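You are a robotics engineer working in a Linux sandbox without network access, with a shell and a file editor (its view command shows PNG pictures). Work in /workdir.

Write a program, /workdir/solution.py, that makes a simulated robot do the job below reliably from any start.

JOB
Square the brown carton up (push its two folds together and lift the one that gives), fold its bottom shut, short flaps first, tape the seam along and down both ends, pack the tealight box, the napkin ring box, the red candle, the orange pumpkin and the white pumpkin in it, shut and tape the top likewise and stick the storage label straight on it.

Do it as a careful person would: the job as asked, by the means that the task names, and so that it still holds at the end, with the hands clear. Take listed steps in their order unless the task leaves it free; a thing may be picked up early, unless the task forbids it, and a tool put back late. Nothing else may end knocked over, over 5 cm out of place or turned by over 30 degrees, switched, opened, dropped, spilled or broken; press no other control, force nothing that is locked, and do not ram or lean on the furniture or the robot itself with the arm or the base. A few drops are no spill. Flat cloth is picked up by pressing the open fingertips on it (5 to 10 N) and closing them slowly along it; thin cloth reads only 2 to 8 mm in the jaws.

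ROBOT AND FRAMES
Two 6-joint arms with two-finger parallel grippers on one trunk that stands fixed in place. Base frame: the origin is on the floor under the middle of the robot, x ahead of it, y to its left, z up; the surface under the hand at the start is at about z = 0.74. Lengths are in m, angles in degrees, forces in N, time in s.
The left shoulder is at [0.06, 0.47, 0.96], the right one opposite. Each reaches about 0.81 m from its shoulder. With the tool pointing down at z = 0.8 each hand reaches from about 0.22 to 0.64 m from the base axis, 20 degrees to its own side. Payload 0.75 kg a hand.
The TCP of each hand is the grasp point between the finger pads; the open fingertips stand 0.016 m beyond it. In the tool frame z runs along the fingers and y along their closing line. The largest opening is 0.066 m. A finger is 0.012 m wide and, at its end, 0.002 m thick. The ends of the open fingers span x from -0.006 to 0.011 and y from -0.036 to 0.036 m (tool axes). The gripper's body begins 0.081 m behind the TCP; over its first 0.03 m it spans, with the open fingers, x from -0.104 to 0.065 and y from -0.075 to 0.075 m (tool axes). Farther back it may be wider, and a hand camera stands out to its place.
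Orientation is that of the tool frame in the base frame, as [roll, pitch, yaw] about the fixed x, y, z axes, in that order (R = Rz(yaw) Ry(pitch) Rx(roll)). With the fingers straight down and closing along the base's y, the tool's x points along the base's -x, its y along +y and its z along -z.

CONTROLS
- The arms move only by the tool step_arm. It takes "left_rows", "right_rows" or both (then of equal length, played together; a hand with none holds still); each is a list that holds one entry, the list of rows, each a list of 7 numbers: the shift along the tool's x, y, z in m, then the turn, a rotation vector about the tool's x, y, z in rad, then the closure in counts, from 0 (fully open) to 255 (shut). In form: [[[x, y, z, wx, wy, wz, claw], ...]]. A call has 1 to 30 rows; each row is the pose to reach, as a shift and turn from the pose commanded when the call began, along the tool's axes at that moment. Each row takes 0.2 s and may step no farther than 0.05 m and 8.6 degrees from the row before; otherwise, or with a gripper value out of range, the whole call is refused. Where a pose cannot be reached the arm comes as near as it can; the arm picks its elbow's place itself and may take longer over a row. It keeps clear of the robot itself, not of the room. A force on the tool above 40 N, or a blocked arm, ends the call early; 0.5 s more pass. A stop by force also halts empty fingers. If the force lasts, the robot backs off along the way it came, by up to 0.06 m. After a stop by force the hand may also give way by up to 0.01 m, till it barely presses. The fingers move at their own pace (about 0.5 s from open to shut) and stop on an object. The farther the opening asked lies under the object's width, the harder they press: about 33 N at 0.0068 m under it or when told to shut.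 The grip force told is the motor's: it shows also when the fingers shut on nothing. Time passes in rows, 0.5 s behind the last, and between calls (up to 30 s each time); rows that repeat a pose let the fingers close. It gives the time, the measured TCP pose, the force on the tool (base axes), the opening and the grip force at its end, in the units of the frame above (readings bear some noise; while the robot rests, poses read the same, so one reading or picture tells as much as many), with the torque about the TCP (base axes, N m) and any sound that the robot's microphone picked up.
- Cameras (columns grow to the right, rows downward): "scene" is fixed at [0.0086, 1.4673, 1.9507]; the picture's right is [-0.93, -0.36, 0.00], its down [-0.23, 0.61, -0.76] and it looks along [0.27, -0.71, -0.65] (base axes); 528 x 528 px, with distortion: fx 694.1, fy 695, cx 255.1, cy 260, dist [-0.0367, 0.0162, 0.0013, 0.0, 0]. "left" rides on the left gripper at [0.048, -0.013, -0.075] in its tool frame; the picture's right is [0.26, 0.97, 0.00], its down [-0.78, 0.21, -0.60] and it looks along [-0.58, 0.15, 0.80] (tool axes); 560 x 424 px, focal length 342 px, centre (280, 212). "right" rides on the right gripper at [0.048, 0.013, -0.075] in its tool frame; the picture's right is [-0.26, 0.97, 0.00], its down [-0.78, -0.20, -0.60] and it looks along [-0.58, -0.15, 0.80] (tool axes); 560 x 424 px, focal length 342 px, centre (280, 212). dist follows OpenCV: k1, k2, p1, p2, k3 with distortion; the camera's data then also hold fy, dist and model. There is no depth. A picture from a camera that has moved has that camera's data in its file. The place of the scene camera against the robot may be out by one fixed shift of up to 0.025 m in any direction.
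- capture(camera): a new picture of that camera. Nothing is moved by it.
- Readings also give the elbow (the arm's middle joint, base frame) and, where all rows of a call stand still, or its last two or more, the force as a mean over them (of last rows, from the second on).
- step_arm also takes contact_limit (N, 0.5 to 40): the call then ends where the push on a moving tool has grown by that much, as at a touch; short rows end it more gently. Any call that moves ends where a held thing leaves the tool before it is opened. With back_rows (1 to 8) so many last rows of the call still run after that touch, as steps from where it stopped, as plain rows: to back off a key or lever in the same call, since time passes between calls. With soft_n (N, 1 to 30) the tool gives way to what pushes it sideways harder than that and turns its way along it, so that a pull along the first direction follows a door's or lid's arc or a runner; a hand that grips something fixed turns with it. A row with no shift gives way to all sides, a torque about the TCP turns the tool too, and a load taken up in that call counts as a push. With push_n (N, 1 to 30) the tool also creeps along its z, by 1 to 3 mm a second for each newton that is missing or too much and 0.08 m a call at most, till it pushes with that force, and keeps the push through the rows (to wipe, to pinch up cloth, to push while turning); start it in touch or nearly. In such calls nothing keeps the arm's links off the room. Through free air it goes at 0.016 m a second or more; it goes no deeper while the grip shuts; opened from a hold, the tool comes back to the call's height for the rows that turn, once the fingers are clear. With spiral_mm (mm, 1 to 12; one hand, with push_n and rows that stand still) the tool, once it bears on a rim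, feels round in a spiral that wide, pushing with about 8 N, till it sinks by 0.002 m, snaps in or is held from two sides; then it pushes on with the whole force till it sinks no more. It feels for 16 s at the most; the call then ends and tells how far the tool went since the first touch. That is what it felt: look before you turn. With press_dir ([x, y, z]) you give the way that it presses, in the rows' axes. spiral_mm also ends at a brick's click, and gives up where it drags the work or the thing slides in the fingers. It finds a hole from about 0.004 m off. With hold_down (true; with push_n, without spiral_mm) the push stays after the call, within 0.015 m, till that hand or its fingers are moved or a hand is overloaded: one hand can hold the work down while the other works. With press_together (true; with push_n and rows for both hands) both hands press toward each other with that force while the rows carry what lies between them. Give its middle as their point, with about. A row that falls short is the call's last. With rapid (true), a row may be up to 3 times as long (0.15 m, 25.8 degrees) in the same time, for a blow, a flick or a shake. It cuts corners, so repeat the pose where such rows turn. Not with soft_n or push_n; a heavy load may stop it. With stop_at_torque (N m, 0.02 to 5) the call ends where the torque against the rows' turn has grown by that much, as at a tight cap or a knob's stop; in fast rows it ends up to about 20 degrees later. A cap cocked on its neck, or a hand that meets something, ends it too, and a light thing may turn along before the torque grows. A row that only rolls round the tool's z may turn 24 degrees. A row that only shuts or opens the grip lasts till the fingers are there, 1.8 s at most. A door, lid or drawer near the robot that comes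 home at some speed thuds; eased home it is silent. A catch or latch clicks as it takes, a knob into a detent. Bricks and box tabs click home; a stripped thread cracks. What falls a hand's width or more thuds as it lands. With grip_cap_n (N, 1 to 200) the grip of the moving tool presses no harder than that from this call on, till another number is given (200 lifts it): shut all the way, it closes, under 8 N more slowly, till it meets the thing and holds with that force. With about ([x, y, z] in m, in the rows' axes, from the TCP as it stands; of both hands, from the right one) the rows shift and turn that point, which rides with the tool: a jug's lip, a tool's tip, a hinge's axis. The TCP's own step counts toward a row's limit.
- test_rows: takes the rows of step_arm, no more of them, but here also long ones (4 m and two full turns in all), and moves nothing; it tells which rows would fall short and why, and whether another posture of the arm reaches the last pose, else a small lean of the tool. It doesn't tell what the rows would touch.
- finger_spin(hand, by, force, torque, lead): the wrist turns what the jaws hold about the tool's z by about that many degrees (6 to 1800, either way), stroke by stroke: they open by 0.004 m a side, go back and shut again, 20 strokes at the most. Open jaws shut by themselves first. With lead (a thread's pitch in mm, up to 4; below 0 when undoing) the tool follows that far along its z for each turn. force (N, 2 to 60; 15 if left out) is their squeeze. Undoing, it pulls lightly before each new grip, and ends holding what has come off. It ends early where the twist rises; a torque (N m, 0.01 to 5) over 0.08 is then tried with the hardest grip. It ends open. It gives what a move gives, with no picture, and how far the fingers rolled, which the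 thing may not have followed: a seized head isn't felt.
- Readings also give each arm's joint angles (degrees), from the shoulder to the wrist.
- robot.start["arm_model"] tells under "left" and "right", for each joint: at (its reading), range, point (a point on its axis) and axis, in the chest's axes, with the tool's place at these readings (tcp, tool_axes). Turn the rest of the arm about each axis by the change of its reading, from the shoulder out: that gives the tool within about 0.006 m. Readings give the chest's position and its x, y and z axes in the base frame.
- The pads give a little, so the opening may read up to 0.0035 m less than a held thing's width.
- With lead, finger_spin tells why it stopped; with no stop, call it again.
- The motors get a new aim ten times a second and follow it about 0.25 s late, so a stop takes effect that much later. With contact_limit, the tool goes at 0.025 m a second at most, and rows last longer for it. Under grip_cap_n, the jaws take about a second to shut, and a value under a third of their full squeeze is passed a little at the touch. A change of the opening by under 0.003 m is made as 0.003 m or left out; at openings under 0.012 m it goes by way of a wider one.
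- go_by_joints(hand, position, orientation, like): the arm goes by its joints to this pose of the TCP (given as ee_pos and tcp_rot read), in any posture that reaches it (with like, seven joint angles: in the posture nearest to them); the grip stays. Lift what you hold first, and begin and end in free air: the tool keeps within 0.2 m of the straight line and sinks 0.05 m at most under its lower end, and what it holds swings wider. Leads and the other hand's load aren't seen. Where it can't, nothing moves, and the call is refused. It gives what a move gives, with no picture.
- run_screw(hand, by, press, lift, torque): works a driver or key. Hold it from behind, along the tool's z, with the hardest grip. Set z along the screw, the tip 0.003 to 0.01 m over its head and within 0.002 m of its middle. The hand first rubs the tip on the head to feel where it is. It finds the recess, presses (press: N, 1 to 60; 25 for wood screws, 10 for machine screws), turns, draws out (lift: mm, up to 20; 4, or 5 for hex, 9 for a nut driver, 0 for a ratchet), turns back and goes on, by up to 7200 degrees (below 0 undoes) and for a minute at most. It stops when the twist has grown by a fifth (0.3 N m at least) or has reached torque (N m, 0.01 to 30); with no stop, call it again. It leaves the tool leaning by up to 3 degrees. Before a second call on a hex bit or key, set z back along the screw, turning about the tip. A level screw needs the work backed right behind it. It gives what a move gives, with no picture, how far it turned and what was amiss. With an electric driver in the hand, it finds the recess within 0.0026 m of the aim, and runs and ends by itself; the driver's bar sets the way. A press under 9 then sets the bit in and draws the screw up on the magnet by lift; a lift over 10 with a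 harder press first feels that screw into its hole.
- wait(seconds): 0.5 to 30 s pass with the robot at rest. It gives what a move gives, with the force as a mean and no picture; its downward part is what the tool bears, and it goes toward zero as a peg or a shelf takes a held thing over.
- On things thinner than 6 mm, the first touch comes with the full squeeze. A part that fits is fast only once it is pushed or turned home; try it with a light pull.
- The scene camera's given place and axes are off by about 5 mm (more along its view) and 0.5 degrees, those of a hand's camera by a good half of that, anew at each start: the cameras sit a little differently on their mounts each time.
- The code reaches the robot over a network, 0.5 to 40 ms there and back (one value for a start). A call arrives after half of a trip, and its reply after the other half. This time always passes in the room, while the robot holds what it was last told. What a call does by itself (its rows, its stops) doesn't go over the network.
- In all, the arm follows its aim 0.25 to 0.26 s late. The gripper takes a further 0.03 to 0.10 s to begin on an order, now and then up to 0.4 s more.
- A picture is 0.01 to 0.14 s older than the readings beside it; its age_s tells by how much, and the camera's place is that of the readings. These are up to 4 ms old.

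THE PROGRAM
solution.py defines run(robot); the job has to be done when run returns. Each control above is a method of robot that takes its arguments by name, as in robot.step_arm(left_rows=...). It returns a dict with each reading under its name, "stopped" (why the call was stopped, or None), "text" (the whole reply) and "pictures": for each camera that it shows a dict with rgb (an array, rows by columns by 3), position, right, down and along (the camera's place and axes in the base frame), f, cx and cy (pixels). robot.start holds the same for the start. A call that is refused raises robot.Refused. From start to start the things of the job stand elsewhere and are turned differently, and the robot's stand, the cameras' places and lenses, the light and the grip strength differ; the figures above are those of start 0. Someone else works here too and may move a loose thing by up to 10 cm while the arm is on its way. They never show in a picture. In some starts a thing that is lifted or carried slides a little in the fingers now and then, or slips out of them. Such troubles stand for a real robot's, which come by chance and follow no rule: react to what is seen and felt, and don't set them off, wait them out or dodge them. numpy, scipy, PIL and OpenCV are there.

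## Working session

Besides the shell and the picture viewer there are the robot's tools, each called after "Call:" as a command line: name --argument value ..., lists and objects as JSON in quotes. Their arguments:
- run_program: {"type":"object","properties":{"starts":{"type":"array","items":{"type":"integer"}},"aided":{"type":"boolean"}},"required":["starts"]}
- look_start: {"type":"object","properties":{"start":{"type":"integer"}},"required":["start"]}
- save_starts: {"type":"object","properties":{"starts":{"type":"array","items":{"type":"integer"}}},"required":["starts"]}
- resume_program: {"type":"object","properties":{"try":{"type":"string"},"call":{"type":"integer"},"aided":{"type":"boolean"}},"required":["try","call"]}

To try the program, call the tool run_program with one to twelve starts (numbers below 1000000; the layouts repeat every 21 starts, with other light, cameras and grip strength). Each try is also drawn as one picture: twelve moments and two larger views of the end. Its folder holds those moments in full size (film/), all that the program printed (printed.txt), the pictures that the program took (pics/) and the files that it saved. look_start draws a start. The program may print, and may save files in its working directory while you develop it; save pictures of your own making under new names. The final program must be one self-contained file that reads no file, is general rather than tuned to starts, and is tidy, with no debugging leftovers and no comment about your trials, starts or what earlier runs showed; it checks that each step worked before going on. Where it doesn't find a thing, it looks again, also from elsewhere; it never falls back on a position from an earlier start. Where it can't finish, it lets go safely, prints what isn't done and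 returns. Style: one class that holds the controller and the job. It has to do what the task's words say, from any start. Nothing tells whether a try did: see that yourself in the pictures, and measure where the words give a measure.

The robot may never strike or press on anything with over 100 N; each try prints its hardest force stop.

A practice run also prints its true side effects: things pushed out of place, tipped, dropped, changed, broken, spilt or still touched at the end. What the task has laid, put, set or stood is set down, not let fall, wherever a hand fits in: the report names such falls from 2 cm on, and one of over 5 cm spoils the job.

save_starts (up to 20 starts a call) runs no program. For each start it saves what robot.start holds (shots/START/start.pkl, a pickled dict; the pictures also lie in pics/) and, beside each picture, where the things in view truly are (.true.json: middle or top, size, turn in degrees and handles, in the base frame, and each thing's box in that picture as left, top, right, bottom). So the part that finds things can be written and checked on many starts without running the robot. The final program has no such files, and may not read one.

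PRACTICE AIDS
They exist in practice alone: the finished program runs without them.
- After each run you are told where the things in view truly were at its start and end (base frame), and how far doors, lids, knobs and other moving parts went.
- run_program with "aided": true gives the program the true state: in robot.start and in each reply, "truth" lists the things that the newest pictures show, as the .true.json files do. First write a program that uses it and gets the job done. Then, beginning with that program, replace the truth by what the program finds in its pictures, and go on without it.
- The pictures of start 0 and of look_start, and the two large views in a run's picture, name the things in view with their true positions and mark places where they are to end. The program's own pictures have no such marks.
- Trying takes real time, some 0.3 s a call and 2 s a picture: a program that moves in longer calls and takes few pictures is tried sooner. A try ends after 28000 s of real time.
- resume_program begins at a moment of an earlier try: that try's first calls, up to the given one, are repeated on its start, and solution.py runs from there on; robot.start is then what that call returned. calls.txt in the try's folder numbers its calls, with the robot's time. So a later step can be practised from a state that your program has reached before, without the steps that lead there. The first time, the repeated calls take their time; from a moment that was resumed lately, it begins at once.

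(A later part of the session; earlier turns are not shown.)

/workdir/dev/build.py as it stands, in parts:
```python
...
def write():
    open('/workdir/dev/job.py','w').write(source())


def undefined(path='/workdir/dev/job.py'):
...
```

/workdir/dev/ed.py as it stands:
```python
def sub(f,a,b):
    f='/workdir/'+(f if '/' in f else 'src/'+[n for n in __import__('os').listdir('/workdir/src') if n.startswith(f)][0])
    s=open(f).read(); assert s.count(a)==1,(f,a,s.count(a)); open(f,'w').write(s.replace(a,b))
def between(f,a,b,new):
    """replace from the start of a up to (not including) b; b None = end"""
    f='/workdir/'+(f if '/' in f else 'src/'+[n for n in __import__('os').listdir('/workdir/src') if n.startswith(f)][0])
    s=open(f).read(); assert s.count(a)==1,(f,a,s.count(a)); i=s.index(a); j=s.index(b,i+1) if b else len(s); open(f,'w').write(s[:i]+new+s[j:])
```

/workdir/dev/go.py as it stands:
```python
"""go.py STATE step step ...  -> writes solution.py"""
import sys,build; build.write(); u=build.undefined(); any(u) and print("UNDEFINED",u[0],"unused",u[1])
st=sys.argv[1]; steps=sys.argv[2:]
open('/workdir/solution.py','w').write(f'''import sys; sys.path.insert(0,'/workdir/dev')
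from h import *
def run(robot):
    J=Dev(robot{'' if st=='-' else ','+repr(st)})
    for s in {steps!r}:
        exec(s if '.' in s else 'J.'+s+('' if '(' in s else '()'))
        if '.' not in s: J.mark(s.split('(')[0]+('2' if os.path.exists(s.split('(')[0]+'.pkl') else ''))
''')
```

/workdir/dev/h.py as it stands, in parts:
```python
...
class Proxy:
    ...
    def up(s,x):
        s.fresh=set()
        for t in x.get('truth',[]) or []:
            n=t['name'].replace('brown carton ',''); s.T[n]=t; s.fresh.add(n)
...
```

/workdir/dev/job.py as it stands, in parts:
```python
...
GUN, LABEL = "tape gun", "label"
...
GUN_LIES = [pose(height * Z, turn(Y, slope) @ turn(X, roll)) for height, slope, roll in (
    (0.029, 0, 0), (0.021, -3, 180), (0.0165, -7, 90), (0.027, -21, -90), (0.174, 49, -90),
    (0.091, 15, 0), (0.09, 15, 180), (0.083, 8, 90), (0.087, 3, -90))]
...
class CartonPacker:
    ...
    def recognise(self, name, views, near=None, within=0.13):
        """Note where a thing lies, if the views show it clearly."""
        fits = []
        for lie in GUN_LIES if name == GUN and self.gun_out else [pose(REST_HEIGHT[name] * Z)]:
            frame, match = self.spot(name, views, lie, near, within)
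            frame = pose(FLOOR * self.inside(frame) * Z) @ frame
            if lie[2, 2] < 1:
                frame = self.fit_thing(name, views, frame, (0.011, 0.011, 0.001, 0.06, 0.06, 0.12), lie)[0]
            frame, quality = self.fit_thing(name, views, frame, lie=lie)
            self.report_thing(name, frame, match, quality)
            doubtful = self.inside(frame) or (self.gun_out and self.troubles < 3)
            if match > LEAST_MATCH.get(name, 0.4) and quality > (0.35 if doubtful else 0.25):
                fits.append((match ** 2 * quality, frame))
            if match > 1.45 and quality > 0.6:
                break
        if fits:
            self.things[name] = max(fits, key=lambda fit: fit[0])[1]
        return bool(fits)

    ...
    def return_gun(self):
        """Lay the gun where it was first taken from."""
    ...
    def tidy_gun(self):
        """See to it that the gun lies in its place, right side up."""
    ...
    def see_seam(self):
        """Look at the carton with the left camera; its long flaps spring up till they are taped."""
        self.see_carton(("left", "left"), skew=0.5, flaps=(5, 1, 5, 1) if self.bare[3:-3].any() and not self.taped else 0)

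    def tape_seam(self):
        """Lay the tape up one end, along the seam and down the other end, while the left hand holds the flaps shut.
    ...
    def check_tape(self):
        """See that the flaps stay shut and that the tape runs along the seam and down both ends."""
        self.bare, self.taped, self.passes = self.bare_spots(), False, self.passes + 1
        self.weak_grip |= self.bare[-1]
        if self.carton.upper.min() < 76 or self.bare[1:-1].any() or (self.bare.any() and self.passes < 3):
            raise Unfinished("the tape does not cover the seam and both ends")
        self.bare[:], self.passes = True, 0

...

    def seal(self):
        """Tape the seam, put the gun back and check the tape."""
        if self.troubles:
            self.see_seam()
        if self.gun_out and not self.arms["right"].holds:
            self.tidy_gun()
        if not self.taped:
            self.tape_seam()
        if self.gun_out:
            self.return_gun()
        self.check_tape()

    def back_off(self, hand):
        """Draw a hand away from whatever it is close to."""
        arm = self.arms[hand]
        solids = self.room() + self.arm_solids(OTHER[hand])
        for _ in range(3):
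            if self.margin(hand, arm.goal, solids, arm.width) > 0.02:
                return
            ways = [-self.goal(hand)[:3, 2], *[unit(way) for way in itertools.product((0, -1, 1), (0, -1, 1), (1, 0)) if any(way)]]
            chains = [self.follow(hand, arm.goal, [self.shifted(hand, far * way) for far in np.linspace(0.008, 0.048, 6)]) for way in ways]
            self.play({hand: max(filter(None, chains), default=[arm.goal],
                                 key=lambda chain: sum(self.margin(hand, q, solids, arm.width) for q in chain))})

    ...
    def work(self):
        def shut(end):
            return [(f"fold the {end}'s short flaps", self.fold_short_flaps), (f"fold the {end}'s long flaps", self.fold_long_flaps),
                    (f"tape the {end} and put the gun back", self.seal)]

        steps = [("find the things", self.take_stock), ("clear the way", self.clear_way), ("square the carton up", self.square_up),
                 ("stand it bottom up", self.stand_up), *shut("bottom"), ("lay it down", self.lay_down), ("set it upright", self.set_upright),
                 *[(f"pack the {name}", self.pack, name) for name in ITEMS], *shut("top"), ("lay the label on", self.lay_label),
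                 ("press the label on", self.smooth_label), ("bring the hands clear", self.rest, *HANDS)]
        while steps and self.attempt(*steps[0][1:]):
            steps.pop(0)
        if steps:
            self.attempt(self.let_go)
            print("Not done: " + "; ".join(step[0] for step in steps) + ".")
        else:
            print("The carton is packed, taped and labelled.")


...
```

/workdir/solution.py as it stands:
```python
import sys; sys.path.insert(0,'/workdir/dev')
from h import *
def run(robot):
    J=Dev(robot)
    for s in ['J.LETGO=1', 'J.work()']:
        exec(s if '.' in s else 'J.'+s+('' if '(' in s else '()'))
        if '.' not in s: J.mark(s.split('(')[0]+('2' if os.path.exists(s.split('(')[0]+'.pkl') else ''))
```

```bash
cd /workdir/dev; cat > _e.py <<'EOF'
from ed import *
between('90','    def seal(self):','    def back_off','''    def seal(self):
        """Tape the seam, put the gun back and check the tape; once that is on, a gun beyond reach does not hold the job up."""
        if self.troubles:
            self.see_seam()
        if self.gun_out and not self.arms["right"].holds and not (self.taped and self.troubles > 3):
            self.tidy_gun()
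        if not self.taped:
            self.tape_seam()
        if self.arms["right"].holds:
            self.return_gun()
        self.check_tape()

''')
sub('90','''(f"tape the {end} and put the gun back", self.seal)''','''(f"tape the {end}", self.seal)''')
sub('90','''            print("Not done: " + "; ".join(step[0] for step in steps) + ".")
        else:
            print("The carton is packed, taped and labelled.")
''','''        undone = [step[0] for step in steps] + ["put the tape gun back"] * self.gun_out
        print(f"Not done: {'; '.join(undone)}." if undone else "The carton is packed, taped and labelled.")
''')
sub('15','''        fits = []
        for lie in GUN_LIES if name == GUN and self.gun_out else''','''        fits, stray = [], name == GUN and self.gun_out
        for lie in GUN_LIES if stray else''')
sub('15','(self.gun_out and self.troubles < 3)','(stray and self.troubles < 3)')
import build; build.write(); print(build.undefined())
EOF
python3 _e.py; cat h.py | head -150; (STEPS=work python3 sim.py 0 > /tmp/s0.txt & STEPS=work python3 sim.py 5 > /tmp/s1.txt; wait; tail -n 3 /tmp/s0.txt /tmp/s1.txt | cut -c1-400)
```

```text
import sys, os, pickle, time
sys.path.insert(0,'/workdir/dev')
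from job import *
np.set_printoptions(precision=4,suppress=True,linewidth=200)
DRY=[]
class Proxy:
    def __init__(s,r): s.r=r; s.n=0; s.start=r.start; s.Refused=r.Refused; s.T={}; s.fresh=set(); s.up(r.start)
    def up(s,x):
        s.fresh=set()
        for t in x.get('truth',[]) or []:
            n=t['name'].replace('brown carton ',''); s.T[n]=t; s.fresh.add(n)
    def __getattr__(s,k):
        f=getattr(s.r,k)
        def g(**a):
            x=f(**a); s.n+=1; s.up(x)
            extra=[l for l in x['text'].split('\n') if not l.startswith(('time:','left_','right_','chest','taken','stops so far','stopped in','heard: rip')) and 'joints allow' not in l]
            if x.get('stopped') or extra: [print(f'[{s.n}] !! {k}',x.get('stopped'),extra,file=f,flush=True) for f in (open('log.txt','a'),)]
            return x
        return g
class Dev(CartonPacker):
    def __init__(self,robot,state=None):
        if state is None: super().__init__(Proxy(robot))
        else:
            d=pickle.load(open(state if state[0]=='/' else '/workdir/runs/'+state+'.pkl','rb')); n=d.pop('_n'); T=d.pop('_T')
            self.__dict__.update(d); self.robot=Proxy(robot); self.robot.n=n; self.robot.T={**T,**self.robot.T}; self.heard=''
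            fresh=CartonPacker(robot) if 'left_joint angles' in robot.start else None
            for h in HANDS:
                for k,v in fresh.arms[h].__dict__.items(): self.arms[h].__dict__.setdefault(k,v)
            for k,v in fresh.__dict__.items(): self.__dict__.setdefault(k,v)
            if 'time' in robot.start: print('resumed',n,self.reply['time'],robot.start['time'])
        os.makedirs('v',exist_ok=True)
    def say(self,*a): print(f'[{self.robot.n} {self.reply["time"]:.0f}s]',*[round(float(x),4) if isinstance(x,(float,np.floating)) else x for x in a],flush=True,file=open('log.txt','a'))
    def note(self,reply):
        super().note(reply)
        with open('log.pk','ab') as f: pickle.dump({h:(self.robot.n,reply['time'],a.sent,a.read,a.goal,a.push,np.array(reply[h+'_force']),np.array(reply[h+'_moment']),a.width) for h,a in self.arms.items()},f)
        return reply
    def mark(self,name):
        self.note(self.robot.wait(seconds=0.5))
        d={k:v for k,v in self.__dict__.items() if k!='robot'}; d['_n']=self.robot.n; d['_T']=self.robot.T
        pickle.dump(d,open(name+'.pkl','wb')); self.say('MARK',name)
    def look(self,hand,tag=''):
        v=super().look(hand); v.truth={k:self.robot.T[k] for k in self.robot.fresh}; v.tools={h:self.tool(h) for h in HANDS}; v.n=self.robot.n
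        pickle.dump(v,open(f'v/{self.robot.n:04d}_{hand}{tag}.pkl','wb')); cv2.imwrite(f'v/{self.robot.n:04d}_{hand}{tag}.jpg',v.rgb[...,::-1])
        return v
    def report_carton(self,c,q,views):
        T=self.robot.T; e=''
        if 'left wall' in T and 'right wall' in T:
            B=true_box(self,0); e='err %s y%.1f'%(((c.frame-B)[:3,3]*1e3).round(),(np.degrees(np.arctan2(-c.frame[0,1],c.frame[1,1])-np.arctan2(B[1,0],B[0,0]))+90)%180-90)
        self.say('carton q%.2f'%q,e,'skew %.1f'%c.skew,c.upper.round()); self.st('',''); pickle.dump((self.carton,c,[v.n for v in views]),open(f'v/{self.robot.n:04d}.fit','wb'))
        for v in views: cv2.imwrite(f'v/{v.n:04d}_fit.jpg',draw(v,carton_solids(c)))
    def report_thing(self,name,frame,match,q):
        t=self.robot.T.get({GUN:'red tape gun',LABEL:'storage label'}.get(name,name)); e=''
        if t: e=((frame[:3,3]-np.array(t['handles'][0] if name==GUN else t['centre']))*1e3).round(),'y%.0f'%((np.degrees(np.arctan2(frame[1,0],frame[0,0]))-t['yaw']+45)%90-45)
        self.say('see',name,'m%.2f q%.2f'%(match,q),*e)
    def report_gun(self,frame=None,q=0,views=(),tag=''):
        arm=self.arms['right']; G=self.tool('right')@arm.grip; g=self.robot.T.get('red tape gun'); B=self.carton.frame
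        if frame is not None:
            D=inverse(G)@frame; self.say('gun fit q%.2f'%q,(D[:3,3]*1e3).round(),np.degrees(rotvec(D[:3,:3])).round(1)); G=frame
            for v in views:
                im=np.ascontiguousarray(v.rgb[...,::-1]); im[~v.clear]//=2
                for _,p in SHAPES[GUN]+[(0,lathe([(.012,-.025),(.012,.025)],ROLLER[:2]))]: cv2.polylines(im,[cv2.convexHull(project(v,apply(G,p))[0].round().astype(np.int32))],True,(255,255,0))
                cv2.imwrite(f'v/{v.n:04d}_fit.jpg',im)
        e=''
        if g:
            hd=np.array(g['handles'][0]); d=G[:3,:3].T@(np.array(g['centre'])-hd); T=self.robot.T
            sw=np.cross(unit([.0934,.017,0]),unit(d)); ro=hd+G[:3,:3]@cv2.Rodrigues(sw)[0]@[.2345,-.035,0]
            e='true',(apply(inverse(true_box(self,0)),ro)*1e3).round().astype(int),'sw',np.degrees(sw[1:]).round().astype(int)
        self.say(tag,(apply(inverse(B)@G,ROLLER)*1e3).round().astype(int),*e,'w%.1f F%d q2 %.1f'%(arm.width*1e3,np.linalg.norm(arm.force),np.degrees(arm.asked-arm.read)[1]),self.heard.replace('heard: ',''))
    def report_dangle(self):
        g=self.robot.T.get('red tape gun'); arm=self.arms['right']; hd=np.array(g['handles'][0]); d=np.array(g['centre'])-hd
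        self.say('dangle','' if 'red tape gun' in self.robot.fresh else 'old',((hd-self.tip('right'))*1e3).round().astype(int),'slope %.0f hd %.0f foot %.3f'%(np.degrees(np.arcsin(-unit(d)[2])),np.degrees(np.arctan2(d[1],d[0])),g['foot_top_z'][0]),'e',((self.tool('right')-self.goal('right'))[:3,3]*1e3).round().astype(int),'w%.1f'%(arm.width*1e3),arm.force.round())
    def report_label(self,tag,q=0,frame=None,views=()):
        if not views: self.snap()
        t=self.robot.T.get('storage label'); arm=self.arms['right']; e=''
        if t:
            F=self.tool('right')@arm.grip if arm.holds and tag!='laid' else self.carton.frame@pose(.058*Z,turn(Z,90))
            e=(apply(inverse(F),t['centre'])*1e3).round(),'tilt',t['tilt'],'y%.0f'%((t['yaw']-np.degrees(np.arctan2(F[1,1],F[0,1]))+45)%90-45)
        if frame is not None: D=inverse(F)@frame if t else frame; e=(*e,'fit',(D[:3,3]*1e3).round(),np.degrees(rotvec(D[:3,:3])).round(1))
        for v in views:
            im=np.ascontiguousarray(v.rgb[...,::-1]); cv2.polylines(im,[cv2.convexHull(project(v,apply(frame,SHAPES[LABEL][0][1]))[0].round().astype(np.int32))],True,(255,0,0)); cv2.imwrite(f'v/{v.n:04d}_fit.jpg',im)
        self.say('label',tag,'q%.2f'%q,*e)
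    def attempt(self,step,*d):
        self.stepname=step.__name__+''.join('_'+x.split()[0] for x in d[:1] if x not in HANDS)
        while os.path.exists(self.stepname+'.pkl'): self.stepname+='2'
        self.say('STEP',self.stepname)
        if step.__name__=='let_go' and not getattr(self,'LETGO',0): return
        ok=super().attempt(step,*d)
        if ok: self.done=getattr(self,'done',0)+1; self.mark(self.stepname)
        return ok
    def complain(self,t):
        import traceback
        self.nt=getattr(self,'nt',0)+1; self.say('TROUBLE',self.nt,self.stepname,str(t)[:130],'@',' '.join(f'{f.name}:{f.lineno}' for f in traceback.extract_tb(t.__traceback__)[1:]))
        self.snap('_trouble'); self.mark(f'trouble{self.nt}')
    def go_on(self,most=99):
        """work() without the steps already done"""
        A,k=self.attempt,[0]; d0=getattr(self,'done',0)
        def att(*a):
            k[0]+=1
            return True if k[0]<=d0 or k[0]>d0+most else A(*a)
        type(self).attempt,old=(lambda s,*a:att(*a)),type(self).attempt
        self.work(); type(self).attempt=old
    def plan(self,hand,path_of,options=((),),*a,**k): return super().plan(hand,path_of,getattr(self,'FORCE',{}).get(path_of.__name__,options),*a,**k)
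    def snap(self,tag=''):
        p=self.robot.capture(camera='scene')['pictures']['scene']; cv2.imwrite(f'v/{self.robot.n:04d}_scene{tag}.jpg',p['rgb'][...,::-1])
    def st(self,tag='',hands='lr'):
        T=self.robot.T; F=self.robot.fresh
        a=' '.join(''.join(w[0] for w in n.split())+f'={T[n]["now"]:.1f}' for n in sorted(F) if 'now' in T[n] and abs(T[n]['now'])>0.6 and not('bottom' in n and abs(T[n]['now']-90)<.6) and n!='back wall' and not(n=='left wall' and 'right wall' in F))
        c=T['brown carton'] if 'brown carton' in F else None
        self.say(tag,a,'C(%d %d %d y%d t%d)'%(*np.round(np.array(c['centre'])*1e3),c['yaw'],c['tilt']) if c else '',*['|%s e%d,%d,%d F%.1f,%.1f,%.0f w%.1f'%(h[0],*np.round((self.tool(h)-self.goal(h))[:3,3]*1e3),*self.felt(h),self.arms[h].width*1e3) for h in HANDS if h[0] in hands])

def readlog(run):
    out=[]
    with open(f'/workdir/runs/{run}/log.pk','rb') as f:
        while True:
            try: out.append(pickle.load(f))
            except EOFError: return out
def true_box(J,off=(-0.001,0.005,0)):
    T=J.robot.T; l,r=np.array(T['left wall']['centre']),np.array(T['right wall']['centre']); d=l-r
    return pose((l+r)/2+off,turn(Z,np.degrees(np.arctan2(-d[0],d[1]))))

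def draw(v,solids):
    im=np.ascontiguousarray(v.rgb[...,::-1]); im[~v.clear]//=2
    P=np.vstack([apply(f,corners(-h,h)) for f,h in solids]); l,t=along_lines(P,np.vstack([BLOCK_EDGES+k for k in range(0,len(P),8)]),.006)
    S=P[l[:,0]]*(1-t)+P[l[:,1]]*t
    for c,r in project(v,S[~hidden(v.frame[:3,3],S,solids)])[0].round().astype(int):
        if 0<=c<560 and 0<=r<424: im[r,c]=(255,255,0)
    return im

def trace(J,chunk=3,stop=None):
    """split every move into short calls and log the carton after each"""
    P=CartonPacker.play
    def play(s,tracks,pushes=None,*a,**k):
        n=max(map(len,tracks.values()))
        if pushes or n>16: P(s,tracks,pushes,*a,**k); s.st('t')
        else:
            for i in range(0,n,chunk): P(s,{h:t[min(i,len(t)-1):i+chunk] for h,t in tracks.items()},None,*a,**k); s.st('t')
        if stop and stop(s): raise SystemExit
    Dev.play=play
==> /tmp/s0.txt <==
0 ok t=918 calls=472 cpu=83 {'ft': '39,-5,37', 'arms_work': 3, 'lift': 2, 'up': ' 76:50 76:32', 'roll': ' 80,0,0:38 65,0,15:17', 'tuck': ' 56 57', 'lay': 2, 'twist': 0.43, 'pft': '38,-3,38', 'lower': -1}

==> /tmp/s1.txt <==
5 ok t=938 calls=484 cpu=89 {'ft': '38,-6,35', 'arms_work': 3, 'twist': 0.43, 'up': ' 76:50 76:50', 'roll': ' 80,0,0:38 65,0,15:17', 'tuck': ' 57 56', 'pft': '38,-3,38', 'lower': -1}Traceback (most recent call last):
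  File "/workdir/dev/_e.py", line 22, in <module>
    sub('15','''        fits = []
    ~~~^^^^^^^^^^^^^^^^^^^^^^^^^^
            for lie in GUN_LIES if name == GUN and self.gun_out else''','''        fits, stray = [], name == GUN and self.gun_out
            ^^^^^^^^^^^^^^^^^^^^^^^^^^^^^^^^^^^^^^^^^^^^^^^^^^^^^^^^^^^^^^^^^^^^^^^^^^^^^^^^^^^^^^^^^^^^^^^^^^^^^^^^^^^^^^^^^^^^^
            for lie in GUN_LIES if stray else''')
            ^^^^^^^^^^^^^^^^^^^^^^^^^^^^^^^^^^^^^
  File "/workdir/dev/ed.py", line 3, in sub
    s=open(f).read(); assert s.count(a)==1,(f,a,s.count(a)); open(f,'w').write(s.replace(a,b))
                             ^^^^^^^^^^^^^
AssertionError: ('/workdir/src/15_plan.py', '        fits = []\n        for lie in GUN_LIES if name == GUN and self.gun_out else', 0)
```

```bash
cd /workdir/dev; cat > _e.py <<'EOF'
from ed import *
sub('35','''        fits = []
        for lie in GUN_LIES if name == GUN and self.gun_out else''','''        fits, stray = [], name == GUN and self.gun_out
        for lie in GUN_LIES if stray else''')
sub('35','(self.gun_out and self.troubles < 3)','(stray and self.troubles < 3)')
import build; build.write(); print(build.undefined())
EOF
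python3 _e.py; (STEPS=work python3 sim.py 10 > /tmp/s0.txt & STEPS=work python3 sim.py 17 > /tmp/s1.txt; wait; tail -n 3 /tmp/s0.txt /tmp/s1.txt | cut -c1-400); python3 go.py - 'J.LETGO=1' 'J.work()'; cat ../solution.py
```

```text
([], [])
==> /tmp/s0.txt <==
10 ok t=908 calls=467 cpu=62 {'ft': '36,-6,35', 'arms_work': 3, 'up': ' 76:50 76:50', 'roll': ' 80,0,0:38 65,0,15:17', 'tuck': ' 57 54', 'pft': '36,-4,38', 'lower': -1, 'twist': 0.42}

==> /tmp/s1.txt <==
17 ok t=935 calls=481 cpu=68 {'ft': '38,-6,35', 'arms_work': 3, 'up': ' 76:38 45:24', 'roll': ' 80,0,0:38 65,0,15:17', 'tuck': ' 57 56', 'pft': '38,-3,38', 'lower': -1, 'twist': 0.41}
import sys; sys.path.insert(0,'/workdir/dev')
from h import *
def run(robot):
    J=Dev(robot)
    for s in ['J.LETGO=1', 'J.work()']:
        exec(s if '.' in s else 'J.'+s+('' if '(' in s else '()'))
        if '.' not in s: J.mark(s.split('(')[0]+('2' if os.path.exists(s.split('(')[0]+'.pkl') else ''))
```

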